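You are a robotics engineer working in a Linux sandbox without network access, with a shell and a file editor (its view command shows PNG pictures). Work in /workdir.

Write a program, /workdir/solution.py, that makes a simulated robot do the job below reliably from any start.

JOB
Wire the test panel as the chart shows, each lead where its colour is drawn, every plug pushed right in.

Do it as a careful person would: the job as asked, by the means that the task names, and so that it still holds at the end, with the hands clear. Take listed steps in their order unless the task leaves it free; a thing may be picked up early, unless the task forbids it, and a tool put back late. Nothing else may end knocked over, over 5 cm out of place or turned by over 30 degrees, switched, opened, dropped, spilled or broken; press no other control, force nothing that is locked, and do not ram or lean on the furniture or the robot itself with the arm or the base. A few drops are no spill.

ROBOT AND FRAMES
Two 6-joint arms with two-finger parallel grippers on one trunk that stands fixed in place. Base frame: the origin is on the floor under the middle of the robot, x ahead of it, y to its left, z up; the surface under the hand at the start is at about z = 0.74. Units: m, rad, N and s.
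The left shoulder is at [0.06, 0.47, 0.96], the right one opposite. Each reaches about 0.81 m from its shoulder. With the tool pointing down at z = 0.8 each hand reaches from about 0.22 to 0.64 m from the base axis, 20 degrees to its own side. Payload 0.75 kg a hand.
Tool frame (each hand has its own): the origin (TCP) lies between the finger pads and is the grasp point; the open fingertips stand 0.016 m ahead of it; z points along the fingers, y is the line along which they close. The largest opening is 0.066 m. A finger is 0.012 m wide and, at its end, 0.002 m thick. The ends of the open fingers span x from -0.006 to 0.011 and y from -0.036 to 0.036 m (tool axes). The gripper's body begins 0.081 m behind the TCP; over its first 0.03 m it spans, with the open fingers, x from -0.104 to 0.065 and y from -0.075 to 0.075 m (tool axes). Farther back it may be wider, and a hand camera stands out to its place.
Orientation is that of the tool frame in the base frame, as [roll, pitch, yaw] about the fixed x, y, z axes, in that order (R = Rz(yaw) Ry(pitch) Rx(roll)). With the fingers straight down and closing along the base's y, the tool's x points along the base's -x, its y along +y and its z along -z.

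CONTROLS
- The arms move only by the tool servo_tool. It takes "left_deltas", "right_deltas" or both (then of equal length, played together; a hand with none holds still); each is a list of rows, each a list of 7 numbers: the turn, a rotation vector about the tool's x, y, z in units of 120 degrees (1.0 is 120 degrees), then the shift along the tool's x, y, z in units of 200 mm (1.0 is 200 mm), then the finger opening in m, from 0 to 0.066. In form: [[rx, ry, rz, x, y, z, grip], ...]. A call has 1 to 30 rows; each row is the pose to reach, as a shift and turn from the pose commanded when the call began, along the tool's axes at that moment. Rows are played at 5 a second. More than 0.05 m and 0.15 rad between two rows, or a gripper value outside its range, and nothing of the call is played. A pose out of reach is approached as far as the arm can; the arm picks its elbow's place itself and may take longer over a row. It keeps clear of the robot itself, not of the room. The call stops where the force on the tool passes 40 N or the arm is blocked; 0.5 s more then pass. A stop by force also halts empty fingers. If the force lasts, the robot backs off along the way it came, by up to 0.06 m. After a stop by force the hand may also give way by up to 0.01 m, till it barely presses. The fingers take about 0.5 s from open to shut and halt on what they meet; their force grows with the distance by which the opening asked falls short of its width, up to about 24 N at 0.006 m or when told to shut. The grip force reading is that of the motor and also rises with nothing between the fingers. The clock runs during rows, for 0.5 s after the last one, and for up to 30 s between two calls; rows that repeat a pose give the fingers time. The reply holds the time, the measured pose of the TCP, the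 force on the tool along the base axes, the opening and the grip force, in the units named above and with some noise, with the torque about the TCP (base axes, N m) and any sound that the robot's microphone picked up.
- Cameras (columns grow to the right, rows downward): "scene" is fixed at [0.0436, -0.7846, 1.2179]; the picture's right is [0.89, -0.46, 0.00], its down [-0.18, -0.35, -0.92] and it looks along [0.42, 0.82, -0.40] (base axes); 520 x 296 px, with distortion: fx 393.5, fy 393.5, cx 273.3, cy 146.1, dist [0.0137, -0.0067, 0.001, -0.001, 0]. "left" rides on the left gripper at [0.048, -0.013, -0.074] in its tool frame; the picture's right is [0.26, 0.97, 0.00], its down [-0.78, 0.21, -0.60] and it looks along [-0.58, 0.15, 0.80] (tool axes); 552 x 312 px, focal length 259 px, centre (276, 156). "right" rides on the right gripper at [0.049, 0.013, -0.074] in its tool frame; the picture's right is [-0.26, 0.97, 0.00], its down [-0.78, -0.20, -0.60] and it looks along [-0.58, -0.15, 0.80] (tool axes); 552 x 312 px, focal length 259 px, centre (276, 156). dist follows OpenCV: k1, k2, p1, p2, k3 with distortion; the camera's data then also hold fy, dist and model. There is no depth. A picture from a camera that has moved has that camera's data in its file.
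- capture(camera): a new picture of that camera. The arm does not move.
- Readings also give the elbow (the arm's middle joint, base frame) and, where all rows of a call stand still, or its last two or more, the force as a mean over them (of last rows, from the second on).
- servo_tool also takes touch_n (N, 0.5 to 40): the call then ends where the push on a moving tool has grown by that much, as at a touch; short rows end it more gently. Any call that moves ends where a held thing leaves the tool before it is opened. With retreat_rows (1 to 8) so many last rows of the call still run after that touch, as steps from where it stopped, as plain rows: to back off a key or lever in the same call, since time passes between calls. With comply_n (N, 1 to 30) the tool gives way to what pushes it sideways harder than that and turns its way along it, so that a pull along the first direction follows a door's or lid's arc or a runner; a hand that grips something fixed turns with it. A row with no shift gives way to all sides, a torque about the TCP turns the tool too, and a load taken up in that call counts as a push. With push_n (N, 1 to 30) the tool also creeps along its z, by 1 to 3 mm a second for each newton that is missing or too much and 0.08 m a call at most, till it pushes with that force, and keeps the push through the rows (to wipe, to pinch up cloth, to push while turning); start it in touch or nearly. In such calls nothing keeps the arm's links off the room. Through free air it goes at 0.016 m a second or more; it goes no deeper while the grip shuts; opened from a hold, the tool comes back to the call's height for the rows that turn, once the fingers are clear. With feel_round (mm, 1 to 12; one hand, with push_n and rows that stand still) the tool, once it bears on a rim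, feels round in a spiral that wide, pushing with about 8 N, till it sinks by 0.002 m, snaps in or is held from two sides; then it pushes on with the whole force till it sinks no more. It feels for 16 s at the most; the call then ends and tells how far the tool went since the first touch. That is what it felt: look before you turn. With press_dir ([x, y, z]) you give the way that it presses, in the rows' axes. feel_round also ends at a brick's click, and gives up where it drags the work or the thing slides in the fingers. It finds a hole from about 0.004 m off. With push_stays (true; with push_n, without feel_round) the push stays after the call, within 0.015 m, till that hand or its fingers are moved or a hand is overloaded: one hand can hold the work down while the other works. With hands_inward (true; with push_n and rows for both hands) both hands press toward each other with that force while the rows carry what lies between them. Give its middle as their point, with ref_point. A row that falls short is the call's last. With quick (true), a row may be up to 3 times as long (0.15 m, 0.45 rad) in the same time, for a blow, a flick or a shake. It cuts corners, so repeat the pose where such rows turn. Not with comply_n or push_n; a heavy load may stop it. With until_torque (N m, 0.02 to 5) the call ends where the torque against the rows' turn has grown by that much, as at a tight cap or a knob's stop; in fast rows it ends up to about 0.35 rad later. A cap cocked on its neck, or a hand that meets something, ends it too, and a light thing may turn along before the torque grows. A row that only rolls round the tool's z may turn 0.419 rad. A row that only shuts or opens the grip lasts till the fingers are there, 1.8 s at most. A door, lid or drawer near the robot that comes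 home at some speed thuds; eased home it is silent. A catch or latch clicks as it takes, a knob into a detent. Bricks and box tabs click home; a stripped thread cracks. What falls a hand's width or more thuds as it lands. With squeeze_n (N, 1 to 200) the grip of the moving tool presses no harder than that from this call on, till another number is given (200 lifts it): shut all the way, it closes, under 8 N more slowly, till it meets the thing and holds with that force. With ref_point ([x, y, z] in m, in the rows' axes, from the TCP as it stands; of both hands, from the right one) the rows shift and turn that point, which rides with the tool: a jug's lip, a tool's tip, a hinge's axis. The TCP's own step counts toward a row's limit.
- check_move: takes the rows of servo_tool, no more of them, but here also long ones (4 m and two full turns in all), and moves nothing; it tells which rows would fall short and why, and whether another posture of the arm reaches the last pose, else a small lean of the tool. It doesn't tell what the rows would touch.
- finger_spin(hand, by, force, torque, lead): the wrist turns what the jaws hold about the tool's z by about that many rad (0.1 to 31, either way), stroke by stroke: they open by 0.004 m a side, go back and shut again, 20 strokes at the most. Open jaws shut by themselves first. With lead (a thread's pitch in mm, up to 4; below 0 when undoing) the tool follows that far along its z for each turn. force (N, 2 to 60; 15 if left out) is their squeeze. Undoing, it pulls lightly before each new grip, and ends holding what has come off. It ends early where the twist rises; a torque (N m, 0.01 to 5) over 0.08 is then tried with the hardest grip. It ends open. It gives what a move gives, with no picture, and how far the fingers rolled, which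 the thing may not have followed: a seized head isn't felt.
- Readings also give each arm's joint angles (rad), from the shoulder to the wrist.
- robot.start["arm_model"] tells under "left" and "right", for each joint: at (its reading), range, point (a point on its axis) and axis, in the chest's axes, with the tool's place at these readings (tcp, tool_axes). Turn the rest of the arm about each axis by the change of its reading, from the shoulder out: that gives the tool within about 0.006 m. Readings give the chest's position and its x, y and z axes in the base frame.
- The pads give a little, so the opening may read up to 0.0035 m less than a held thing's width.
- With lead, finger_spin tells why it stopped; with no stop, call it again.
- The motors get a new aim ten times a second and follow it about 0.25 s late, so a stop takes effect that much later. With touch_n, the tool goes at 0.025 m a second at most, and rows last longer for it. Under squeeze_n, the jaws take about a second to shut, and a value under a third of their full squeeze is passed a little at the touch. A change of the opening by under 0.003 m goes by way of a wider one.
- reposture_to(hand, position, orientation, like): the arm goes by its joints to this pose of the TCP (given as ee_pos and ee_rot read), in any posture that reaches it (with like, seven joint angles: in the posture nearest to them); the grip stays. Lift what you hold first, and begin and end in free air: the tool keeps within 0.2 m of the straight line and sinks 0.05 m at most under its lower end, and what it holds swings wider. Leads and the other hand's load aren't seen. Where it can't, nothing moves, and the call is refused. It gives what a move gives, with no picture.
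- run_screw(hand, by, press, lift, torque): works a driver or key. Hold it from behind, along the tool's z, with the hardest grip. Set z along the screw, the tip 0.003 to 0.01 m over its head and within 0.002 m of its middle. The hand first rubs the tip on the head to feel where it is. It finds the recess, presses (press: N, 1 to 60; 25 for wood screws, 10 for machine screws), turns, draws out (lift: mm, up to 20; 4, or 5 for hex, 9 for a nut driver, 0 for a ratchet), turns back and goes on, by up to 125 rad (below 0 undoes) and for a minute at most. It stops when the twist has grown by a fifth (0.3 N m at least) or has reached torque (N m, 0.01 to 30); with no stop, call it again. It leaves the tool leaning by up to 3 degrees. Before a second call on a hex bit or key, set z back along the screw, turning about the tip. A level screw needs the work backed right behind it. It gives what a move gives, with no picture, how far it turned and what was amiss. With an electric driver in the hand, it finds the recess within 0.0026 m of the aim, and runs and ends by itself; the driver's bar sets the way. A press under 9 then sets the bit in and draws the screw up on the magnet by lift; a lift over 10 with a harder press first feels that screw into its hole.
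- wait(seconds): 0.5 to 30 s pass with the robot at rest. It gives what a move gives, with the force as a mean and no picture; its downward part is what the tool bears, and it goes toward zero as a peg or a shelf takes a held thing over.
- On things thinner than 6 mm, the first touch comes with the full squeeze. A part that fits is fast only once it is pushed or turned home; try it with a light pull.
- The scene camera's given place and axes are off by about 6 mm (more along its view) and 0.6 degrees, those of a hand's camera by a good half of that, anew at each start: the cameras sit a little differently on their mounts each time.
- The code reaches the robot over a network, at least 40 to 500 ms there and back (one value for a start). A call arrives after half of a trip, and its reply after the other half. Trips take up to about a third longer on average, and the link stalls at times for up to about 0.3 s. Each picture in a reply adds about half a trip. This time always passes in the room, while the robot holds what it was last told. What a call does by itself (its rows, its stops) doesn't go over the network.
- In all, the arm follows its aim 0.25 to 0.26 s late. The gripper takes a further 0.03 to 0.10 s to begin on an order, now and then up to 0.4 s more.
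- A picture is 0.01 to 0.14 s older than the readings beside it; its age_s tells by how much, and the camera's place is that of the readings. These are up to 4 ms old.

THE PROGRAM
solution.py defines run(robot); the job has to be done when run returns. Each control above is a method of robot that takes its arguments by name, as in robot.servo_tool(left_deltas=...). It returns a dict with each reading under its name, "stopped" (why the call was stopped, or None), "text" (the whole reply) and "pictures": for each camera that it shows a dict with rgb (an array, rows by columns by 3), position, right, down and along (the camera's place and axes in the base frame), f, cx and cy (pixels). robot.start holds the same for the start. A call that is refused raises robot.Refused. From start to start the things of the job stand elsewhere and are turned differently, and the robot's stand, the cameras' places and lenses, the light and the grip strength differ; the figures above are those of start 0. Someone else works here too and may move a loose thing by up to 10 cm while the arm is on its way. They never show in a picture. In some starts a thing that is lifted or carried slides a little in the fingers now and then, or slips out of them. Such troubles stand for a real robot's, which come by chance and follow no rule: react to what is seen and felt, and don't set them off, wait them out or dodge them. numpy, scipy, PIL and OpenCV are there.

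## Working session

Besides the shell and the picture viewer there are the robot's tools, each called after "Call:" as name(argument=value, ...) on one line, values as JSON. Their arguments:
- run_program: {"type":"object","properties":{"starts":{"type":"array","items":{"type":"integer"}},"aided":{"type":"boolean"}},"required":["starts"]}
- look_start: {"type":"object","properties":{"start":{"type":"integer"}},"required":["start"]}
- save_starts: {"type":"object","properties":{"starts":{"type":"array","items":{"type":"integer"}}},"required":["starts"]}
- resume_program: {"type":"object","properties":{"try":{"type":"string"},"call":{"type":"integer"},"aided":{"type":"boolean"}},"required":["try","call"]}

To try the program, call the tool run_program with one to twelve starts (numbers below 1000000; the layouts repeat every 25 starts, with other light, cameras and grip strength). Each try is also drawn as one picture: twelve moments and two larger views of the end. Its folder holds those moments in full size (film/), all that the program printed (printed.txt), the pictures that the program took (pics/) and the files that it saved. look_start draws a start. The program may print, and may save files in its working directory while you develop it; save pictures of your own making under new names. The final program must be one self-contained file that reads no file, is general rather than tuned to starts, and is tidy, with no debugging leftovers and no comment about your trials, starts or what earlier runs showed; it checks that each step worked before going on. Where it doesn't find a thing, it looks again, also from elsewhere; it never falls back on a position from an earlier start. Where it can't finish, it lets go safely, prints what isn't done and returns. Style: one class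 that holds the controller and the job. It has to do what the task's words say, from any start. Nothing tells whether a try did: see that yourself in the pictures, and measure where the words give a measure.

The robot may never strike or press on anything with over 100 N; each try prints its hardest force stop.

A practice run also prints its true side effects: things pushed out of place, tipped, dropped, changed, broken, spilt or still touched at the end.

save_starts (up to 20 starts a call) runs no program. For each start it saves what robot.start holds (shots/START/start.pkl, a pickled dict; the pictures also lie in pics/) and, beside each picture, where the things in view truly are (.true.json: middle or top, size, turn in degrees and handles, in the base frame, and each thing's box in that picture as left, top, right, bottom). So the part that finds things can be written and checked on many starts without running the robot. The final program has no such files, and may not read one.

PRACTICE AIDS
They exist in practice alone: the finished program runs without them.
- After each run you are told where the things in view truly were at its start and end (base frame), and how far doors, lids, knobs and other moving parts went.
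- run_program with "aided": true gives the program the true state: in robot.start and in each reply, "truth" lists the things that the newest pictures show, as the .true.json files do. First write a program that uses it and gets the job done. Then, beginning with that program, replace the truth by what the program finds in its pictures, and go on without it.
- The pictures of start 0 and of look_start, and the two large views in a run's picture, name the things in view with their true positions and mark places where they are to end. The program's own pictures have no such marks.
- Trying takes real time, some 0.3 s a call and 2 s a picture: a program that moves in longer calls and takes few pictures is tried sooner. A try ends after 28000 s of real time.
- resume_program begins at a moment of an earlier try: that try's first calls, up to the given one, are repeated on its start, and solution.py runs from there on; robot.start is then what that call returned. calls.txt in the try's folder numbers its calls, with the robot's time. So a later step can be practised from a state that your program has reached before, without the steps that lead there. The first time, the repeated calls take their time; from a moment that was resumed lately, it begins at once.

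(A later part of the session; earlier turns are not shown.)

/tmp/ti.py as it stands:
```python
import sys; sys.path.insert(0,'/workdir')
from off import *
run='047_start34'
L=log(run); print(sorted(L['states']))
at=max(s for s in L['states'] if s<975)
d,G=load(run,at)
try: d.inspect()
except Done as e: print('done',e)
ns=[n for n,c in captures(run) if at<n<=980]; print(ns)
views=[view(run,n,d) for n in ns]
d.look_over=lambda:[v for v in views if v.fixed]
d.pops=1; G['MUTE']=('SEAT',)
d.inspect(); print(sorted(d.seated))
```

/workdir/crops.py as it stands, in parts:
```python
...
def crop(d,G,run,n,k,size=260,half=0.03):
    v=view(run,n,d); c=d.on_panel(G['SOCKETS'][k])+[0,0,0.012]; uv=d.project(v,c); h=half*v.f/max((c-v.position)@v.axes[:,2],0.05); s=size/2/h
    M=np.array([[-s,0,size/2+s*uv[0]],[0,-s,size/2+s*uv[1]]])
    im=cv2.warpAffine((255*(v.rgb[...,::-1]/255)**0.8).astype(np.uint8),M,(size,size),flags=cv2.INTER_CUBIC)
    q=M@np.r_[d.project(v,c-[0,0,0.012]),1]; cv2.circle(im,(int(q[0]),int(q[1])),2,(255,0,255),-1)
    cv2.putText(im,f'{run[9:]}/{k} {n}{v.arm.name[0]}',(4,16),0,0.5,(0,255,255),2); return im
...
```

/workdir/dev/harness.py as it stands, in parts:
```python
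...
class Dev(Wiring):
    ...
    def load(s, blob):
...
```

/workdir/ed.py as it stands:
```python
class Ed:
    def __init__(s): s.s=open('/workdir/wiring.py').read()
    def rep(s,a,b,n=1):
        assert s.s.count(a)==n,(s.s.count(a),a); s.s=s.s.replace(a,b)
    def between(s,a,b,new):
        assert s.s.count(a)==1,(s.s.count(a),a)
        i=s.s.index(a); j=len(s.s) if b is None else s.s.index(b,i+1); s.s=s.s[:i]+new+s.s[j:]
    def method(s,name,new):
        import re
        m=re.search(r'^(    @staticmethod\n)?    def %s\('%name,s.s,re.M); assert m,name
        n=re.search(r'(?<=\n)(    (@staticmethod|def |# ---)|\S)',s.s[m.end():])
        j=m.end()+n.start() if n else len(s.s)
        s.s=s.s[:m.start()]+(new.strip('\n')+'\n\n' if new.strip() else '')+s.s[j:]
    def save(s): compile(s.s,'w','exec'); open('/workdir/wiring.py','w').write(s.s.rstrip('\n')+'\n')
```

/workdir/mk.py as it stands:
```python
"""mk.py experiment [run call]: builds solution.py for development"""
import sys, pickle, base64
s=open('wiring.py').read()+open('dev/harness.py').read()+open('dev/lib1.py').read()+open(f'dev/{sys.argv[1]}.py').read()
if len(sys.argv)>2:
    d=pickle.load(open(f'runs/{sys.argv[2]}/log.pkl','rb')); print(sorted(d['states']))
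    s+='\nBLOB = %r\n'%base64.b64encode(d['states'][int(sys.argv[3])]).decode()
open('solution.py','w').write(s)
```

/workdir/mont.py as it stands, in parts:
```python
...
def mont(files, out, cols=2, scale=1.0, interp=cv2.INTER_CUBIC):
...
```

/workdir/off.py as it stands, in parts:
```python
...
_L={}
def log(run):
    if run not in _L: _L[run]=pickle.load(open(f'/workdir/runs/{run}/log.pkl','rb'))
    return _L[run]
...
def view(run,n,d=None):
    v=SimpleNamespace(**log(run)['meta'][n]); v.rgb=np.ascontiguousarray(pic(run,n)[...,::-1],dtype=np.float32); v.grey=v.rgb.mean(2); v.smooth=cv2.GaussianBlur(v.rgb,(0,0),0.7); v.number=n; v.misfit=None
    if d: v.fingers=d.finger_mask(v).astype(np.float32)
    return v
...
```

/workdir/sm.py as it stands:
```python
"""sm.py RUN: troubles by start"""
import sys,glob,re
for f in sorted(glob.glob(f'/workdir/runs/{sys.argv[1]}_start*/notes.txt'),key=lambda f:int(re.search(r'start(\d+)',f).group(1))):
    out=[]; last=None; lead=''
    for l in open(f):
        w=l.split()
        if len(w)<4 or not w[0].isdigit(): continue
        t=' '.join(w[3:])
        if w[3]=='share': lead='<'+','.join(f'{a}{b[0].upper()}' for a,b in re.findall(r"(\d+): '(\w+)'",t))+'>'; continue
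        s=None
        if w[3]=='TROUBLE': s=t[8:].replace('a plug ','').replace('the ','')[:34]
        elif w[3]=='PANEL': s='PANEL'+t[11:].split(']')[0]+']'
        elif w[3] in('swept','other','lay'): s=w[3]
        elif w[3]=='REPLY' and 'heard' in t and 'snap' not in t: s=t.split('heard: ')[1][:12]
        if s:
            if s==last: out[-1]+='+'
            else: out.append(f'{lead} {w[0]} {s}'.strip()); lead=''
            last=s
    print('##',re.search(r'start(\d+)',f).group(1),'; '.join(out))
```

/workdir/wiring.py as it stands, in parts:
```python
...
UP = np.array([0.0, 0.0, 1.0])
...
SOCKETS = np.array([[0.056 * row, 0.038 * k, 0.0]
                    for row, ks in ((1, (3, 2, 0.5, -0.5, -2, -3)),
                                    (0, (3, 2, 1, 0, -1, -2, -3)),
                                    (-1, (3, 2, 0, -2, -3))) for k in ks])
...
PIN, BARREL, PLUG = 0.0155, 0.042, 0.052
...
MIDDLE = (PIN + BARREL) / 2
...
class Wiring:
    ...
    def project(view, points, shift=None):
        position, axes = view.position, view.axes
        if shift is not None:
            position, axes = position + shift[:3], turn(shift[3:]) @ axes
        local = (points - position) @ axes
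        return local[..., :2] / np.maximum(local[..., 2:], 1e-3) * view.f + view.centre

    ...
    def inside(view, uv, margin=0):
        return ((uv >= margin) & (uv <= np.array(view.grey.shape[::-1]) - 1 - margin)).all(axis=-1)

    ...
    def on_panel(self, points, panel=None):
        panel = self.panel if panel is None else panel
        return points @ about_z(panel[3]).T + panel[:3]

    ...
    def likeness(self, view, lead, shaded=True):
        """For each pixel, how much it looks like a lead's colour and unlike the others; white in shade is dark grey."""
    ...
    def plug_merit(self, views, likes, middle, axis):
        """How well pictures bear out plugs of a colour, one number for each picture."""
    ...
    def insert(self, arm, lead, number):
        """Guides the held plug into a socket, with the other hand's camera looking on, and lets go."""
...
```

```bash
cd /workdir; cat > /tmp/e48b.py <<'EOF'
import sys; sys.path.insert(0,'/workdir')
from ed import Ed
e=Ed()
e.rep('def plug_merit(self, views, likes, middle, axis):','def plug_merit(self, views, likes, middle, axis, unseen=0.15):')
e.rep('.mean(axis=1) > 0.4, 0.15, merit))','.mean(axis=1) > 0.4, unseen, merit))')
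e.method('presence','''
    def presence(self, views, number):
        """How well each of the pictures that show its place bears out the plug in a socket."""
        views = [view for view in views if view.fixed]
        merits = self.plug_merit(views, [self.likeness(view, self.seated[number]) for view in views],
                                 self.on_panel(SOCKETS[[number]]) + (MIDDLE - PIN) * UP, UP[None], np.nan)
        return merits[~np.isnan(merits)]
''')
e.save()
EOF
python /tmp/e48b.py; python /tmp/ti.py | cut -c1-200 | tail -19 | head -3; python dry.py 1 | cut -c1-220; python mk.py job
```

```text
[974, 976, 978, 980]
 983  2115     2 inspect 9 [0.13 0.05 0.12] 0.5774 1 doubt -7.734 -2.837
 983  2115     2 inspect 3 [0.25 0.27] 0.4029 1 doubt -3.19 -11.11
(3, 4) L48(0.4) hang[ 0 -4 -3] R50(0.9) L>3@-25(0.2) W1,1,81,-0.99 R>4@15(0.4) W1,1,74,-0.99 75s 
(1, 2) R48(0.9) hang[ 0  4 -3] L45(0.9) L>1@-15(0.3) W1,1,75,-0.99 R>2@20(0.7) W1,1,74,-0.99 80s 
(0, 6) R48(0.4) hang[ 0  4 -3] L45(1.2) L>0@-10(0.6) W1,1,75,-0.99 R>6@30(0.2) W1,1,81,-0.99 80s 
(5, 12) R48(1.0) hang[ 0  4 -3] L50(1.0) R>5@10(0.7) W1,1,74,-0.99 L>12@-40(0.4) W1,1,116,-0.99 82s 
(7, 16) L48(1.0) hang[ 0 -4 -3] R45(0.9) L>7@-15(0.7) W1,1,75,-0.99 R>16@20(0.4) W1,1,74,-0.99 78s 
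(11, 14) R48(0.5) hang[ 0  4 -3] L40(1.6) L>11@-55(0.7) W1,1,96,-0.99 R>14@30(0.2) W1,1,74,-0.99 75s 
(8, 17) L48(1.6) hang[ 0 -4 -3] R50(1.2) L>8@5(1.3) W1,1,75,-0.99 R>17@30(0.6) W1,1,74,-0.99 79s ['slack 0.035 insert']
(10, 13) R48(0.9) hang[ 0  4 -3] L45(1.3) L>10@-30(0.6) W1,1,75,-0.99 R>13@30(0.6) W1,1,74,-0.99 81s 
(9, 15) L48(1.5) hang[ 0 -4 -3] R45(0.9) L>9@-5(1.3) W1,1,75,-0.99 R>15@25(0.3) W1,1,74,-0.99 78s 
shift (0, 0) sim 711.2 cpu 20 {'pick_up': 0.4, 'hang': 0.1, 'take_hanging': 1.0, 'withdraw': 0, 'insert': 0.5}
```

Call:
run_program(starts=[100,102,103,104,106,108,109,114,116,119,121,123])

```text
start 100: the program ran to its end; ended at 1244 s after 818 calls; force stops 1, the hardest at 40 N; side effects: none; picture: runs/048_start100/film.png
truly, at the start (base frame, m): red test lead middle [0.37, -0.336, 0.754]; red test plug middle [0.35, -0.24, 0.757], turned -97.0 degrees; red test plug middle [0.39, -0.24, 0.757], turned -86.0 degrees; orange test lead middle [0.45, 0.276, 0.754]; orange test plug middle [0.43, 0.18, 0.757], turned -96.0 degrees; orange test plug middle [0.47, 0.18, 0.757], turned -84.0 degrees; yellow test lead middle [0.292, -0.066, 0.754]; yellow test plug middle [0.272, 0.03, 0.757], turned -72.0 degrees; yellow test plug middle [0.312, 0.03, 0.757], turned -106.0 degrees; black test lead middle [0.53, -0.336, 0.754]; black test plug middle [0.51, -0.24, 0.757], turned -106.0 degrees; black test plug middle [0.55, -0.24, 0.757], turned -57.0 degrees; pink test lead middle [0.29, 0.276, 0.754]; pink test plug middle [0.27, 0.18, 0.757], turned -116.0 degrees; pink test plug middle [0.31, 0.18, 0.757], turned -57.0 degrees; blue test lead middle [0.53, 0.276, 0.754]
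truly, at the end (base frame, m): red test lead middle [0.548, 0.019, 0.839]; red test plug middle [0.495, -0.011, 0.803], turned -165.0 degrees; red test plug middle [0.495, 0.046, 0.803], turned 93.0 degrees; orange test lead middle [0.548, -0.084, 0.834]; orange test plug middle [0.494, -0.049, 0.803], turned -27.0 degrees; orange test plug middle [0.494, -0.106, 0.803], turned 49.0 degrees; yellow test lead middle [0.471, -0.13, 0.891]; yellow test plug middle [0.438, -0.143, 0.803], turned 39.0 degrees; yellow test plug middle [0.494, -0.144, 0.803], turned -153.0 degrees; black test lead middle [0.502, 0.048, 0.849]; black test plug middle [0.439, 0.084, 0.803], turned -153.0 degrees; black test plug middle [0.495, 0.084, 0.803], turned 82.0 degrees; pink test lead middle [0.407, -0.017, 0.837]; pink test plug middle [0.382, -0.105, 0.803], turned 128.0 degrees; pink test plug middle [0.439, 0.047, 0.803], turned -23.0 degrees; blue test lead middle [0.452, -0.076, 0.833]
All leads are plugged in as the chart shows.
SEATED 18 troubles 0 calls 818 cpu 99

start 102: the program ran to its end; ended at 1368 s after 841 calls; force stops 0; side effects: none; picture: runs/048_start102/film.png
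truly, at the start (base frame, m): red test lead middle [0.37, -0.236, 0.754]; red test plug middle [0.35, -0.14, 0.757], turned -97.0 degrees; red test plug middle [0.39, -0.14, 0.757], turned -86.0 degrees; orange test lead middle [0.45, 0.376, 0.754]; orange test plug middle [0.43, 0.28, 0.757], turned -96.0 degrees; orange test plug middle [0.47, 0.28, 0.757], turned -84.0 degrees; yellow test lead middle [0.292, 0.034, 0.754]; yellow test plug middle [0.272, 0.13, 0.757], turned -72.0 degrees; yellow test plug middle [0.312, 0.13, 0.757], turned -106.0 degrees; black test lead middle [0.53, -0.236, 0.754]; black test plug middle [0.51, -0.14, 0.757], turned -106.0 degrees; black test plug middle [0.55, -0.14, 0.757], turned -57.0 degrees; pink test lead middle [0.29, 0.376, 0.754]; pink test plug middle [0.27, 0.28, 0.757], turned -116.0 degrees; pink test plug middle [0.31, 0.28, 0.757], turned -57.0 degrees; blue test lead middle [0.53, 0.376, 0.754]
truly, at the end (base frame, m): red test lead middle [0.519, 0.139, 0.884]; red test plug middle [0.495, 0.146, 0.803], turned 86.0 degrees; red test plug middle [0.496, 0.089, 0.803], turned -153.0 degrees; orange test lead middle [0.549, 0.021, 0.832]; orange test plug middle [0.496, 0.051, 0.803], turned -17.0 degrees; orange test plug middle [0.496, -0.006, 0.803], turned 78.0 degrees; yellow test lead middle [0.486, -0.071, 0.885]; yellow test plug middle [0.496, -0.044, 0.803], turned -125.0 degrees; yellow test plug middle [0.44, -0.044, 0.803], turned 147.0 degrees; black test lead middle [0.494, 0.142, 0.821]; black test plug middle [0.439, 0.184, 0.803], turned 152.0 degrees; pink test lead middle [0.439, 0.048, 0.846]; pink test plug middle [0.384, -0.006, 0.803], turned -28.0 degrees; blue test lead middle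 [0.452, 0.019, 0.853]; blue test plug middle [0.384, -0.044, 0.803], turned -20.0 degrees; blue test plug middle [0.439, 0.108, 0.803], turned 79.0 degrees
All leads are plugged in as the chart shows.
SEATED 18 troubles 0 calls 841 cpu 104

start 103: the program ran to its end; ended at 1671 s after 1017 calls; force stops 2, the hardest at 40 N; side effects: none; picture: runs/048_start103/film.png
truly, at the start (base frame, m): red test lead middle [0.42, -0.336, 0.754]; red test plug middle [0.4, -0.24, 0.757], turned -97.0 degrees; red test plug middle [0.44, -0.24, 0.757], turned -86.0 degrees; orange test lead middle [0.5, 0.276, 0.754]; orange test plug middle [0.48, 0.18, 0.757], turned -96.0 degrees; orange test plug middle [0.52, 0.18, 0.757], turned -84.0 degrees; yellow test lead middle [0.342, -0.066, 0.754]; yellow test plug middle [0.322, 0.03, 0.757], turned -72.0 degrees; yellow test plug middle [0.362, 0.03, 0.757], turned -106.0 degrees; black test lead middle [0.58, -0.336, 0.754]; black test plug middle [0.56, -0.24, 0.757], turned -106.0 degrees; black test plug middle [0.6, -0.24, 0.757], turned -57.0 degrees; pink test lead middle [0.34, 0.276, 0.754]; pink test plug middle [0.32, 0.18, 0.757], turned -116.0 degrees; pink test plug middle [0.36, 0.18, 0.757], turned -57.0 degrees; blue test lead middle [0.58, 0.276, 0.754]
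truly, at the end (base frame, m): red test lead middle [0.587, 0.033, 0.851]; red test plug middle [0.533, 0.001, 0.803], turned -169.0 degrees; red test plug middle [0.532, 0.058, 0.803], turned 142.0 degrees; orange test lead middle [0.58, -0.088, 0.825]; orange test plug middle [0.534, -0.037, 0.803], turned -35.0 degrees; orange test plug middle [0.536, -0.094, 0.803], turned 29.0 degrees; yellow test lead middle [0.521, -0.084, 0.821]; yellow test plug middle [0.481, -0.133, 0.803], turned 7.0 degrees; yellow test plug middle [0.537, -0.132, 0.803], turned -159.0 degrees; black test lead middle [0.51, 0.149, 0.846]; black test plug middle [0.475, 0.095, 0.803], turned -150.0 degrees; pink test lead middle [0.447, -0.01, 0.837]; pink test plug middle [0.424, -0.096, 0.803], turned 116.0 degrees; pink test plug middle [0.476, 0.057, 0.803], turned -17.0 degrees; blue test lead middle [0.492, -0.065, 0.825]; blue test plug middle [0.477, 0.019, 0.803], turned -15.0 degrees
All leads are plugged in as the chart shows.
SEATED 18 troubles 1 calls 1017 cpu 125

start 104: the program ran to its end; ended at 2102 s after 1239 calls; force stops 0; side effects: none; picture: runs/048_start104/film.png
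truly, at the start (base frame, m): red test lead middle [0.42, -0.236, 0.754]; red test plug middle [0.4, -0.14, 0.757], turned -97.0 degrees; red test plug middle [0.44, -0.14, 0.757], turned -86.0 degrees; orange test lead middle [0.5, 0.376, 0.754]; orange test plug middle [0.48, 0.28, 0.757], turned -96.0 degrees; orange test plug middle [0.52, 0.28, 0.757], turned -84.0 degrees; yellow test lead middle [0.342, 0.034, 0.754]; yellow test plug middle [0.322, 0.13, 0.757], turned -72.0 degrees; yellow test plug middle [0.362, 0.13, 0.757], turned -106.0 degrees; black test lead middle [0.58, -0.236, 0.754]; black test plug middle [0.56, -0.14, 0.757], turned -106.0 degrees; black test plug middle [0.6, -0.14, 0.757], turned -57.0 degrees; pink test lead middle [0.34, 0.376, 0.754]; pink test plug middle [0.32, 0.28, 0.757], turned -116.0 degrees; pink test plug middle [0.36, 0.28, 0.757], turned -57.0 degrees; blue test lead middle [0.58, 0.376, 0.754]
truly, at the end (base frame, m): red test lead middle [0.554, 0.084, 0.842]; red test plug middle [0.515, 0.083, 0.803], turned 73.0 degrees; red test plug middle [0.504, 0.139, 0.803], turned 148.0 degrees; orange test lead middle [0.583, 0.025, 0.837]; orange test plug middle [0.523, 0.046, 0.803], turned -6.0 degrees; yellow test lead middle [0.523, -0.101, 0.837]; yellow test plug middle [0.486, -0.058, 0.803], turned 163.0 degrees; black test lead middle [0.471, 0.122, 0.819]; black test plug middle [0.442, 0.165, 0.803], turned 83.0 degrees; black test plug middle [0.497, 0.176, 0.803], turned 57.0 degrees; pink test lead middle [0.451, 0.047, 0.824]; pink test plug middle [0.424, -0.032, 0.803], turned 142.0 degrees; pink test plug middle [0.449, 0.128, 0.803], turned 6.0 degrees; blue test lead middle [0.418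, 0.016, 0.836]; blue test plug middle [0.431, -0.069, 0.803], turned 135.0 degrees; blue test plug middle [0.456, 0.091, 0.803], turned 4.0 degrees
All leads are plugged in as the chart shows.
SEATED 18 troubles 4 calls 1239 cpu 139

start 106: the program ran to its end; ended at 1219 s after 799 calls; force stops 0; side effects: none; picture: runs/048_start106/film.png
truly, at the start (base frame, m): red test lead middle [0.37, -0.286, 0.754]; red test plug middle [0.35, -0.19, 0.757], turned -97.0 degrees; red test plug middle [0.39, -0.19, 0.757], turned -86.0 degrees; orange test lead middle [0.45, 0.326, 0.754]; orange test plug middle [0.43, 0.23, 0.757], turned -96.0 degrees; orange test plug middle [0.47, 0.23, 0.757], turned -84.0 degrees; yellow test lead middle [0.292, -0.016, 0.754]; yellow test plug middle [0.272, 0.08, 0.757], turned -72.0 degrees; yellow test plug middle [0.312, 0.08, 0.757], turned -106.0 degrees; black test lead middle [0.53, -0.286, 0.754]; black test plug middle [0.51, -0.19, 0.757], turned -106.0 degrees; black test plug middle [0.55, -0.19, 0.757], turned -57.0 degrees; pink test lead middle [0.29, 0.326, 0.754]; pink test plug middle [0.27, 0.23, 0.757], turned -116.0 degrees; pink test plug middle [0.31, 0.23, 0.757], turned -57.0 degrees; blue test lead middle [0.53, 0.326, 0.754]
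truly, at the end (base frame, m): red test lead middle [0.548, 0.073, 0.843]; red test plug middle [0.495, 0.04, 0.803], turned -159.0 degrees; orange test lead middle [0.547, -0.028, 0.83]; orange test plug middle [0.495, 0.002, 0.803], turned -14.0 degrees; orange test plug middle [0.495, -0.055, 0.803], turned 84.0 degrees; yellow test lead middle [0.463, -0.129, 0.883]; yellow test plug middle [0.439, -0.093, 0.803], turned 148.0 degrees; yellow test plug middle [0.495, -0.093, 0.804], turned -9.0 degrees; black test lead middle [0.502, 0.106, 0.869]; black test plug middle [0.439, 0.134, 0.805], turned -143.0 degrees; black test plug middle [0.495, 0.135, 0.803], turned 89.0 degrees; pink test lead middle [0.433, 0.006, 0.819]; pink test plug middle [0.439, 0.097, 0.803], turned 159.0 degrees; pink test plug middle [0.383, -0.056, 0.803], turned -30.0 degrees; blue test lead middle [0.451, -0.033, 0.847]; blue test plug middle [0.383, -0.094, 0.803], turned -19.0 degrees
All leads are plugged in as the chart shows.
SEATED 18 troubles 0 calls 799 cpu 95

start 108: the program ran to its end; ended at 1970 s after 1182 calls; force stops 0; side effects: none; picture: runs/048_start108/film.png
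truly, at the start (base frame, m): red test lead middle [0.42, -0.386, 0.754]; red test plug middle [0.4, -0.29, 0.757], turned -97.0 degrees; red test plug middle [0.44, -0.29, 0.757], turned -86.0 degrees; orange test lead middle [0.5, 0.226, 0.754]; orange test plug middle [0.48, 0.13, 0.757], turned -96.0 degrees; orange test plug middle [0.52, 0.13, 0.757], turned -84.0 degrees; yellow test lead middle [0.342, -0.116, 0.754]; yellow test plug middle [0.322, -0.02, 0.757], turned -72.0 degrees; yellow test plug middle [0.362, -0.02, 0.757], turned -106.0 degrees; black test lead middle [0.58, -0.386, 0.754]; black test plug middle [0.56, -0.29, 0.757], turned -106.0 degrees; black test plug middle [0.6, -0.29, 0.757], turned -57.0 degrees; pink test lead middle [0.34, 0.226, 0.754]; pink test plug middle [0.32, 0.13, 0.757], turned -116.0 degrees; pink test plug middle [0.36, 0.13, 0.757], turned -57.0 degrees; blue test lead middle [0.58, 0.226, 0.754]
truly, at the end (base frame, m): red test lead middle [0.6, -0.031, 0.842]; red test plug middle [0.545, -0.061, 0.803], turned -168.0 degrees; red test plug middle [0.546, -0.004, 0.803], turned 122.0 degrees; orange test lead middle [0.511, -0.099, 0.824]; orange test plug middle [0.545, -0.099, 0.803], turned 113.0 degrees; orange test plug middle [0.545, -0.156, 0.803], turned 128.0 degrees; yellow test lead middle [0.533, -0.144, 0.845]; yellow test plug middle [0.545, -0.194, 0.803], turned -123.0 degrees; yellow test plug middle [0.489, -0.194, 0.803], turned 160.0 degrees; black test lead middle [0.55, 0.009, 0.874]; black test plug middle [0.49, 0.034, 0.803], turned -159.0 degrees; black test plug middle [0.546, 0.034, 0.803], turned 124.0 degrees; pink test lead middle [0.489, -0.082, 0.825]; pink test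 plug middle [0.49, -0.004, 0.803], turned 159.0 degrees; pink test plug middle [0.433, -0.155, 0.803], turned -34.0 degrees; blue test lead middle [0.481, -0.133, 0.828]
All leads are plugged in as the chart shows.
SEATED 18 troubles 6 calls 1182 cpu 131

start 109: the program ran to its end; ended at 1783 s after 1130 calls; force stops 4, the hardest at 40 N; side effects: none; picture: runs/048_start109/film.png
truly, at the start (base frame, m): red test lead middle [0.37, -0.235, 0.754]; red test plug middle [0.35, -0.14, 0.757], turned -97.0 degrees; red test plug middle [0.39, -0.14, 0.757], turned -86.0 degrees; orange test lead middle [0.449, 0.376, 0.754]; orange test plug middle [0.43, 0.28, 0.757], turned -96.0 degrees; orange test plug middle [0.47, 0.28, 0.757], turned -84.0 degrees; yellow test lead middle [0.292, 0.034, 0.754]; yellow test plug middle [0.272, 0.13, 0.757], turned -72.0 degrees; yellow test plug middle [0.312, 0.13, 0.757], turned -106.0 degrees; black test lead middle [0.53, -0.236, 0.754]; black test plug middle [0.51, -0.14, 0.757], turned -106.0 degrees; black test plug middle [0.55, -0.14, 0.757], turned -57.0 degrees; pink test lead middle [0.29, 0.376, 0.754]; pink test plug middle [0.27, 0.28, 0.757], turned -116.0 degrees; pink test plug middle [0.31, 0.28, 0.757], turned -57.0 degrees; blue test lead middle [0.53, 0.376, 0.754]
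truly, at the end (base frame, m): red test lead middle [0.547, 0.128, 0.857]; red test plug middle [0.495, 0.089, 0.803], turned -153.0 degrees; red test plug middle [0.495, 0.146, 0.803], turned 160.0 degrees; orange test lead middle [0.55, 0.021, 0.836]; orange test plug middle [0.495, 0.051, 0.803], turned -12.0 degrees; orange test plug middle [0.495, -0.006, 0.803], turned 45.0 degrees; yellow test lead middle [0.464, -0.092, 0.834]; yellow test plug middle [0.439, -0.044, 0.803], turned 152.0 degrees; yellow test plug middle [0.495, -0.044, 0.803], turned -95.0 degrees; black test lead middle [0.465, 0.152, 0.818]; black test plug middle [0.495, 0.184, 0.803], turned 96.0 degrees; pink test lead middle [0.425, 0.062, 0.827]; pink test plug middle [0.439, 0.146, 0.805], turned 158.0 degrees; pink test plug middle [0.383, -0.005, 0.803], turned -10.0 degrees; blue test lead middle [0.451, 0.018, 0.85]; blue test plug middle [0.383, -0.043, 0.803], turned -19.0 degrees
All leads are plugged in as the chart shows.
SEATED 18 troubles 2 calls 1130 cpu 145

start 114: the program ran to its end; ended at 1654 s after 983 calls; force stops 1, the hardest at 40 N; side effects: none; picture: runs/048_start114/film.png
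truly, at the start (base frame, m): red test lead middle [0.42, -0.236, 0.754]; red test plug middle [0.4, -0.14, 0.757], turned -97.0 degrees; red test plug middle [0.44, -0.14, 0.757], turned -86.0 degrees; orange test lead middle [0.5, 0.376, 0.754]; orange test plug middle [0.48, 0.28, 0.757], turned -96.0 degrees; orange test plug middle [0.52, 0.28, 0.757], turned -84.0 degrees; yellow test lead middle [0.342, 0.034, 0.754]; yellow test plug middle [0.322, 0.13, 0.757], turned -72.0 degrees; yellow test plug middle [0.362, 0.13, 0.757], turned -106.0 degrees; black test lead middle [0.58, -0.236, 0.754]; black test plug middle [0.56, -0.14, 0.757], turned -106.0 degrees; black test plug middle [0.6, -0.14, 0.757], turned -57.0 degrees; pink test lead middle [0.34, 0.376, 0.754]; pink test plug middle [0.32, 0.28, 0.757], turned -116.0 degrees; pink test plug middle [0.36, 0.28, 0.757], turned -57.0 degrees; blue test lead middle [0.58, 0.376, 0.754]
truly, at the end (base frame, m): red test lead middle [0.578, 0.076, 0.842]; red test plug middle [0.541, 0.084, 0.803], turned 69.0 degrees; red test plug middle [0.541, 0.141, 0.803], turned 128.0 degrees; orange test lead middle [0.563, 0.009, 0.889]; orange test plug middle [0.54, -0.011, 0.803], turned 131.0 degrees; orange test plug middle [0.541, 0.046, 0.803], turned -15.0 degrees; yellow test lead middle [0.508, -0.098, 0.833]; yellow test plug middle [0.484, -0.048, 0.803], turned 145.0 degrees; yellow test plug middle [0.54, -0.049, 0.803], turned -86.0 degrees; black test lead middle [0.504, 0.135, 0.817]; black test plug middle [0.486, 0.18, 0.803], turned 79.0 degrees; black test plug middle [0.542, 0.179, 0.803], turned 43.0 degrees; pink test lead middle [0.496, 0.048, 0.829]; pink test plug middle [0.485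, 0.142, 0.803], turned -22.0 degrees; pink test plug middle [0.428, -0.01, 0.803], turned 46.0 degrees; blue test lead middle [0.498, 0.014, 0.846]
All leads are plugged in as the chart shows.
SEATED 18 troubles 1 calls 983 cpu 113

start 116: the program ran to its end; ended at 1266 s after 846 calls; force stops 0; side effects: none; picture: runs/048_start116/film.png
truly, at the start (base frame, m): red test lead middle [0.42, -0.286, 0.754]; red test plug middle [0.4, -0.19, 0.757], turned -97.0 degrees; red test plug middle [0.44, -0.19, 0.757], turned -86.0 degrees; orange test lead middle [0.5, 0.326, 0.754]; orange test plug middle [0.48, 0.23, 0.757], turned -96.0 degrees; orange test plug middle [0.52, 0.23, 0.757], turned -84.0 degrees; yellow test lead middle [0.342, -0.016, 0.754]; yellow test plug middle [0.322, 0.08, 0.757], turned -72.0 degrees; yellow test plug middle [0.362, 0.08, 0.757], turned -106.0 degrees; black test lead middle [0.58, -0.286, 0.754]; black test plug middle [0.56, -0.19, 0.757], turned -106.0 degrees; black test plug middle [0.6, -0.19, 0.757], turned -57.0 degrees; pink test lead middle [0.34, 0.326, 0.754]; pink test plug middle [0.32, 0.23, 0.757], turned -116.0 degrees; pink test plug middle [0.36, 0.23, 0.757], turned -57.0 degrees; blue test lead middle [0.58, 0.326, 0.754]
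truly, at the end (base frame, m): red test lead middle [0.598, 0.077, 0.854]; red test plug middle [0.545, 0.039, 0.803], turned -148.0 degrees; red test plug middle [0.545, 0.096, 0.803], turned 145.0 degrees; orange test lead middle [0.596, -0.033, 0.823]; orange test plug middle [0.545, 0.001, 0.803], turned -20.0 degrees; orange test plug middle [0.545, -0.056, 0.803], turned 60.0 degrees; yellow test lead middle [0.546, -0.064, 0.827]; yellow test plug middle [0.545, -0.094, 0.803], turned -161.0 degrees; yellow test plug middle [0.489, -0.094, 0.803], turned 42.0 degrees; black test lead middle [0.497, 0.1, 0.815]; black test plug middle [0.545, 0.134, 0.803], turned 78.0 degrees; black test plug middle [0.489, 0.134, 0.803], turned 47.0 degrees; pink test lead middle [0.49, 0.002, 0.834]; pink test plug middle [0.489, 0.096, 0.803], turned 159.0 degrees; blue test lead middle [0.501, -0.034, 0.849]; blue test plug middle [0.489, 0.058, 0.804], turned 72.0 degrees
All leads are plugged in as the chart shows.
SEATED 18 troubles 0 calls 846 cpu 103

start 119: the program ran to its end; ended at 1579 s after 1088 calls; force stops 0; side effects: none; picture: runs/048_start119/film.png
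truly, at the start (base frame, m): red test lead middle [0.42, -0.386, 0.754]; red test plug middle [0.4, -0.29, 0.757], turned -97.0 degrees; red test plug middle [0.44, -0.29, 0.757], turned -86.0 degrees; orange test lead middle [0.5, 0.226, 0.754]; orange test plug middle [0.48, 0.13, 0.757], turned -96.0 degrees; orange test plug middle [0.52, 0.13, 0.757], turned -84.0 degrees; yellow test lead middle [0.342, -0.116, 0.754]; yellow test plug middle [0.322, -0.02, 0.757], turned -72.0 degrees; yellow test plug middle [0.362, -0.02, 0.757], turned -106.0 degrees; black test lead middle [0.58, -0.386, 0.754]; black test plug middle [0.56, -0.29, 0.757], turned -106.0 degrees; black test plug middle [0.6, -0.29, 0.757], turned -57.0 degrees; pink test lead middle [0.34, 0.226, 0.754]; pink test plug middle [0.32, 0.13, 0.757], turned -116.0 degrees; pink test plug middle [0.36, 0.13, 0.757], turned -57.0 degrees; blue test lead middle [0.58, 0.226, 0.754]
truly, at the end (base frame, m): red test lead middle [0.554, -0.019, 0.888]; red test plug middle [0.544, -0.005, 0.803], turned 32.0 degrees; red test plug middle [0.543, -0.062, 0.803], turned -156.0 degrees; orange test lead middle [0.532, -0.141, 0.818]; orange test plug middle [0.542, -0.1, 0.803], turned 45.0 degrees; yellow test lead middle [0.497, -0.207, 0.825]; yellow test plug middle [0.485, -0.194, 0.803], turned -110.0 degrees; yellow test plug middle [0.541, -0.195, 0.803], turned -104.0 degrees; black test lead middle [0.517, 0.082, 0.843]; black test plug middle [0.544, 0.033, 0.803], turned 67.0 degrees; black test plug middle [0.488, 0.034, 0.803], turned -156.0 degrees; pink test lead middle [0.492, -0.108, 0.841]; pink test plug middle [0.487, -0.004, 0.803], turned 169.0 degrees; blue test lead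 middle [0.446, -0.113, 0.856]; blue test plug middle [0.487, -0.042, 0.803], turned 6.0 degrees; green test lead middle [0.434, -0.058, 0.838]
All leads are plugged in as the chart shows.
SEATED 18 troubles 2 calls 1088 cpu 153

start 121: the program ran to its end; ended at 1481 s after 981 calls; force stops 0; side effects: none; picture: runs/048_start121/film.png
truly, at the start (base frame, m): red test lead middle [0.42, -0.236, 0.754]; red test plug middle [0.4, -0.14, 0.757], turned -97.0 degrees; red test plug middle [0.44, -0.14, 0.757], turned -86.0 degrees; orange test lead middle [0.5, 0.376, 0.754]; orange test plug middle [0.48, 0.28, 0.757], turned -96.0 degrees; orange test plug middle [0.52, 0.28, 0.757], turned -84.0 degrees; yellow test lead middle [0.342, 0.034, 0.754]; yellow test plug middle [0.322, 0.13, 0.757], turned -72.0 degrees; yellow test plug middle [0.362, 0.13, 0.757], turned -106.0 degrees; black test lead middle [0.58, -0.236, 0.754]; black test plug middle [0.56, -0.14, 0.757], turned -106.0 degrees; black test plug middle [0.6, -0.14, 0.757], turned -57.0 degrees; pink test lead middle [0.34, 0.376, 0.754]; pink test plug middle [0.32, 0.28, 0.757], turned -116.0 degrees; pink test plug middle [0.36, 0.28, 0.757], turned -57.0 degrees; blue test lead middle [0.58, 0.376, 0.754]
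truly, at the end (base frame, m): red test lead middle [0.579, 0.082, 0.84]; red test plug middle [0.541, 0.087, 0.803], turned 76.0 degrees; red test plug middle [0.539, 0.144, 0.803], turned 148.0 degrees; orange test lead middle [0.597, 0.019, 0.834]; orange test plug middle [0.542, 0.049, 0.803], turned -9.0 degrees; orange test plug middle [0.544, -0.008, 0.803], turned 59.0 degrees; yellow test lead middle [0.5, -0.08, 0.824]; yellow test plug middle [0.489, -0.047, 0.803], turned 153.0 degrees; yellow test plug middle [0.545, -0.046, 0.803], turned -92.0 degrees; black test lead middle [0.495, 0.136, 0.819]; black test plug middle [0.482, 0.181, 0.803], turned 78.0 degrees; black test plug middle [0.538, 0.182, 0.803], turned 50.0 degrees; pink test lead middle [0.45, 0.07, 0.816]; pink test plug middle [0.432, -0.011, 0.803], turned 141.0 degrees; pink test plug middle [0.483, 0.143, 0.803], turned -3.0 degrees; blue test lead middle [0.5, 0.016, 0.85]
All leads are plugged in as the chart shows.
SEATED 18 troubles 0 calls 981 cpu 112

start 123: the program ran to its end; ended at 1193 s after 851 calls; force stops 0; side effects: none; picture: runs/048_start123/film.png
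truly, at the start (base frame, m): red test lead middle [0.37, -0.286, 0.754]; red test plug middle [0.35, -0.19, 0.757], turned -97.0 degrees; red test plug middle [0.39, -0.19, 0.757], turned -86.0 degrees; orange test lead middle [0.45, 0.326, 0.754]; orange test plug middle [0.43, 0.23, 0.757], turned -96.0 degrees; orange test plug middle [0.47, 0.23, 0.757], turned -84.0 degrees; yellow test lead middle [0.292, -0.016, 0.754]; yellow test plug middle [0.272, 0.08, 0.757], turned -72.0 degrees; yellow test plug middle [0.312, 0.08, 0.757], turned -106.0 degrees; black test lead middle [0.53, -0.286, 0.754]; black test plug middle [0.51, -0.19, 0.757], turned -106.0 degrees; black test plug middle [0.55, -0.19, 0.757], turned -57.0 degrees; pink test lead middle [0.29, 0.326, 0.754]; pink test plug middle [0.27, 0.23, 0.757], turned -116.0 degrees; pink test plug middle [0.31, 0.23, 0.757], turned -57.0 degrees; blue test lead middle [0.53, 0.326, 0.754]
truly, at the end (base frame, m): red test lead middle [0.51, 0.082, 0.887]; red test plug middle [0.496, 0.096, 0.803], turned 68.0 degrees; red test plug middle [0.496, 0.038, 0.803], turned -153.0 degrees; orange test lead middle [0.548, -0.03, 0.829]; orange test plug middle [0.496, 0.001, 0.803], turned -18.0 degrees; orange test plug middle [0.496, -0.056, 0.803], turned 87.0 degrees; yellow test lead middle [0.471, -0.148, 0.857]; yellow test plug middle [0.44, -0.095, 0.803], turned 142.0 degrees; yellow test plug middle [0.496, -0.095, 0.803], turned -8.0 degrees; black test lead middle [0.504, 0.116, 0.874]; black test plug middle [0.439, 0.133, 0.803], turned -137.0 degrees; black test plug middle [0.495, 0.134, 0.803], turned 88.0 degrees; pink test lead middle [0.397, 0.038, 0.847]; pink test plug middle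 [0.384, -0.057, 0.803], turned -24.0 degrees; pink test plug middle [0.44, 0.095, 0.803], turned 126.0 degrees; blue test lead middle [0.453, -0.033, 0.849]
All leads are plugged in as the chart shows.
SEATED 18 troubles 0 calls 851 cpu 95
```

```bash
cd /workdir; cp wiring.py dev/wiring_048.py; sed -i "s/elif w\[3\] in('swept','other','lay')/elif w[3] in('swept','other','lay','PROUD','BLOCKED','HOOKED')/" sm.py; python sm.py 048 | cut -c1-900; for s in 100 102 103 104 106 108 109 114 116 119 121 123; do echo -n "$s: "; grep " inspect" runs/048_start$s/notes.txt | awk '{d=$(NF-1)+$NF; if (d>-3 || $NF>0.5) printf "%s@%s(%.1f %.1f) ", $5,$1, $(NF-1), $NF}'; echo; done
```

```text
## 100 
## 102 <0L,6L> 104 lay
## 103 <5R,12R> 110 lay+; 145 is not where it was seen; <3L,4R> 238 BLOCKED; 248 other; 251 PANEL [-0.0059 0.0072 0 0.0318]; 266 BLOCKED; 298 other; <11L,14R> 751 BLOCKED; 761 other; 764 PANEL [-0.0025 0.0041 0 -0.0201]
## 104 <1L,2L> 106 lay+; <5R,12L> 388 other; <8L,17R> 760 PROUD; 762 pop++; 905 PANEL [-0.025 -0.0162 0 0.1962]; 905 HOOKED; <9R,15L> 988 BLOCKED; <10R,13L> 1064 is not where it was seen++; 1124 pop; 1153 has swung in fingers
## 106 
## 108 <3R,4R> 108 lay+; <8L,17R> 661 BLOCKED; 693 other; 710 BLOCKED; 781 did not go into its socket; 805 fingers did not get round a plug++; 867 is not where it was seen; 890 fingers did not get round a plug; <10R,13L> 1016 BLOCKED
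## 109 <0L,6L> 105 lay+; 143 is not where it was seen; 166 lay; 182 pop; 226 lay; <7R,16L> 744 PROUD; 746 pop; 749 an arm was stopped; <9R,15L> 1008 other; 1030 PROUD; 1036 pop | stoppe
## 114 <1L,2L> 108 lay+; <7L,16R> 461 BLOCKED++; <10R,13L> 719 an arm was stopped; 761 PANEL [-0.0039 -0.0043 0 -0.0119]
## 116 <0L,6L> 105 lay
## 119 <3R,4R> 109 lay; <5R,12R> 203 BLOCKED; 252 lay; 268 is not where it was seen; 291 lay+; 332 pop; 350 fingers did not get round a plug; 397 lay+; <10R,13L> 914 BLOCKED; 915 pop
## 121 <1L,2L> 107 lay+; <5R,12L> 388 other; <7L,16R> 487 BLOCKED+; <11L,14R> 649 PANEL [-0.0018 -0.0028 0 0.0281]; <9L,15R> 919 BLOCKED
## 123 <9R,15L> 781 PROUD; 783 pop
100: 
102: 
103: 11@1013(-3.3 0.8) 
104: 10@1056(-6.3 2.1) 14@1235(-0.3 -0.2) 
106: 
108: 
109: 7@1126(-3.2 1.1) 
114: 11@979(-1.9 1.2) 
116: 
119: 
121: 14@977(-0.6 -0.9) 
123: 
```

```bash
cd /workdir; cat pushes.py; cat crops.py; for x in 106:6 106:5 109:7 116:8; do s=${x%:*}; n=${x#*:}; echo "== $x"; awk -v n=$n '$4=="insert"{on=($5==n)} $4=="MARK"{on=0} (on && ($4=="push"||$4=="dip"||$4=="PROUD"||$4=="BLOCKED"||$4=="pulled"||/heard/)) || ($4=="SEAT" && $5==n)' runs/048_start$s/notes.txt | cut -c1-5,18-110; done
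```

```text
"""pushes.py RUN: push sequences that needed more than 7 N or ended shallow"""
import sys,glob,re,collections
C=collections.Counter(); fin=[]
for f in sorted(glob.glob(f'/workdir/runs/{sys.argv[1]}_start*/notes.txt')):
    s=re.search(r'start(\d+)',f).group(1); cur=[]; 
    for l in open(f):
        w=l.split()
        if len(w)<4 or not w[0].isdigit(): continue
        t=' '.join(w[3:])
        if w[3]=='insert': name=f'{s}/{w[4]}{w[5][0]}'
        if w[3]=='hover': cur=[]; at=None
        if w[3]=='push':
            v=[float(x) for x in re.findall(r'\[([^]]*)\]',t)[0].split()]; cur.append('%s:%.1f'%(w[4],v[2])+('(%.0f)'%(v[0]**2+v[1]**2)**.5 if v[0]**2+v[1]**2>3 else ''))
            if at=='?': at=int(w[4])
            last=v[2]
        if 'heard: snap' in t: cur.append('S'); at='?'
        if w[3]=='withdraw' and cur:
            C[at]+=1; fin.append(round(last*2)/2)
            if (at or 99)>7 or last>-15.2: print(w[0],name,' '.join(cur))
            cur=[]
print(C,sorted(collections.Counter(fin).items()))
"""crops.py RUN:SOCKET:lo:hi ...: crops round a socket, upright"""
from off import *
def crop(d,G,run,n,k,size=260,half=0.03):
    v=view(run,n,d); c=d.on_panel(G['SOCKETS'][k])+[0,0,0.012]; uv=d.project(v,c); h=half*v.f/max((c-v.position)@v.axes[:,2],0.05); s=size/2/h
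    M=np.array([[-s,0,size/2+s*uv[0]],[0,-s,size/2+s*uv[1]]])
    im=cv2.warpAffine((255*(v.rgb[...,::-1]/255)**0.8).astype(np.uint8),M,(size,size),flags=cv2.INTER_CUBIC)
    q=M@np.r_[d.project(v,c-[0,0,0.012]),1]; cv2.circle(im,(int(q[0]),int(q[1])),2,(255,0,255),-1)
    cv2.putText(im,f'{run[9:]}/{k} {n}{v.arm.name[0]}',(4,16),0,0.5,(0,255,255),2); return im
if __name__=='__main__':
    ims=[]; cols=7
    for a in sys.argv[1:]:
        run,k,lo,hi=a.split(':'); k,lo,hi=int(k),int(lo),int(hi); L=log(run)
        d,G=load(run,max([m for m in L['states'] if m<=lo] or [None])); row=[crop(d,G,run,n,k) for n in sorted(L['meta']) if lo<=n<=hi]
        ims+=row+[np.zeros_like(row[0])]*(-len(row)%cols)
    mont(ims,'/workdir/v/a.png',cols,1.0)
== 106:6
 274 dip [0.7 0 -4.5] [-6.4, -13.0, 5.6]
 276 push 0 [0.8 0.9 -6.6] [-1.3, -2.6, 5.4]
 277 push 3 [1.3 1.2 -11.2] [-2.5, -2.7, 10.2]
 279 push 7 [0.7 0.8 -11] [5.5, 9.5, 8.3]
 280 REPLY heard: snap
 281 push 11 [0.8 0.5 -15.9] [1.7, 7.1, 13.1]
 285 SEAT 6 right True 1.75 21.09 3.348
 285 SEAT 6 left True -1 15.19 -5.327
 289 SEAT 6 right True 0 0 -0.175
 795 SEAT 6 left True 2.25 25.54 0.919
 795 SEAT 6 left True -1 24.24 -1.887
 795 SEAT 6 right True 1.25 25.78 -0.3374
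 795 SEAT 6 right True 0 0 -0.175
 795 SEAT 6 left True 2.5 23.81 0.6157
== 106:5
 333 dip [-0.3394 1.044 1.049] [-8.7, -7.0, 10.1]
 335 dip [0.2 -0.2 -3.9] [-9.4, -6.1, 6.8]
 337 push 0 [-0.5 -0.3 -7.7] [-2.8, -5.4, 10.2]
 338 push 3 [0.8 0.9 -9.9] [-12.0, -10.6, 15.3]
 340 push 7 [0.1 0.8 -10.1] [-13.4, -10.8, 21.8]
 341 REPLY heard: snap
 342 push 11 [0.5 0.7 -14.1] [-15.5, -13.0, 25.1]
 346 SEAT 5 right True 0.5 21.1 -6.302
 346 SEAT 5 left True 0.75 12.93 -0.4695
 350 SEAT 5 right True 0.75 21.61 -0.8763
 795 SEAT 5 left True 0 0 -0.175
 795 SEAT 5 left True 0 17.55 -2.362
 795 SEAT 5 right True 0 0 -0.175
 795 SEAT 5 right True 1 25.22 -0.3979
 795 SEAT 5 left True 0.25 18.88 -2.391
== 109:7
 731 dip [-1.1 -0.1 -1.9] [-6.2, -9.7, 4.1]
 733 dip [-1 0.6 -6] [-9.7, -15.0, 2.4]
 735 push 0 [-0.2 0 -6.3] [3.7, 7.1, 0.0]
 736 push 3 [0.6 1.4 -11.1] [1.1, 3.0, 11.4]
 738 push 7 [0.3 0.9 -11.1] [3.1, 4.0, 7.9]
 739 REPLY heard: snap
 740 push 11 [0.1 0.5 -16.7] [6.3, 10.4, 13.3]
 744 SEAT 7 right True 2.75 17.93 8.055
 744 SEAT 7 left True -1 7.238 -0.615
 744 PROUD
 746 REPLY heard: pop
 747 pulled 15 [4.1 5.3 4.3] [19.4, 29.7, -16.7]
 812 dip [0.2552 0.397 -1.44] [-1.2, -4.0, 2.4]
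 814 dip [0.2 -0.8 -5.7] [-4.9, -6.5, 0.3]
 816 push 0 [0.1 -0.4 -9.4] [2.3, 4.2, 4.0]
 817 push 3 [1 0.4 -10.1] [-9.5, -15.9, 8.1]
 818 REPLY heard: snap
 818 push 7 [1.3 1.5 -15.3] [2.3, 1.7, 15.1]
 819 push 11 [1.4 1.5 -15.3] [2.5, 3.2, 15.1]
 823 SEAT 7 right True 1 14.89 -0.3795
 823 SEAT 7 left True -1 7.252 -1.609
 827 SEAT 7 right True -0.5 22.45 -1.164
1126 SEAT 7 left True 3 20.93 0.8544
1126 SEAT 7 left True 3 18.48 0.1974
1126 SEAT 7 left True 1.25 24.89 0.4164
1126 SEAT 7 left True 1.25 21.9 -0.3595
== 116:8
 697 dip [1.184 0.4839 0.4176] [-3.7, -5.7, 6.9]
 699 dip [0.5 0.5 -3.5] [-4.1, -4.7, 6.2]
 701 push 0 [1.6 0.7 -7.1] [-5.0, -5.4, 8.3]
 702 push 3 [0.7 0.6 -9.9] [-1.5, -0.4, 10.0]
 703 REPLY heard: snap
 703 push 7 [0.7 0.5 -15.3] [-1.5, -4.2, 16.1]
 704 push 11 [0.6 0.5 -15.2] [4.9, 7.9, 9.3]
 708 SEAT 8 right True 0.75 15.97 -6.213
 708 SEAT 8 left True 2.25 11.59 0.6806
 712 SEAT 8 right True 0.25 9.401 -1.323
 842 SEAT 8 left True 1.5 17.14 0.2397
 842 SEAT 8 left True -0.75 20.95 -0.9083
 842 SEAT 8 right True -0.5 13.66 -1.715
 842 SEAT 8 right True 0 0 -0.175
```

```bash
cd /workdir; cat > /tmp/c1.py <<'EOF'
import sys; sys.path.insert(0,'/workdir')
from crops import *
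ims=[]
for a in sys.argv[1:]:
    s,k,ns=a.split(':'); run=s if '_' in s else f'048_start{s}'; k=int(k); L=log(run); out=[]
    for n in ns.split(','):
        if '-' in n:
            lo,hi=map(int,n.split('-')); out+=[m for m in sorted(L['meta']) if lo<=m<=hi]
        else: out.append(int(n))
    d,G=load(run,max([m for m in L['states'] if m<=out[0]]))
    row=[]
    for n in out:
        d.panel=L['meta'][n]['panel']; v=view(run,n,d)
        if d.inside(v,d.project(v,d.on_panel(G['SOCKETS'][k]))): row.append(crop(d,G,run,n,k,230,0.028))
    row=row[:7]; ims+=row+[np.zeros_like(row[0])]*(-len(row)%7)
    import off; off._L.clear()
mont(ims,'/workdir/v/a.png',7,1.0)
EOF
python /tmp/c1.py 106:6:284,285,289,780-795 106:5:345,346,350,780-795 109:7:822,823,827,1110-1126 116:8:707,708,712,830-842
```

```text
(no output)
```

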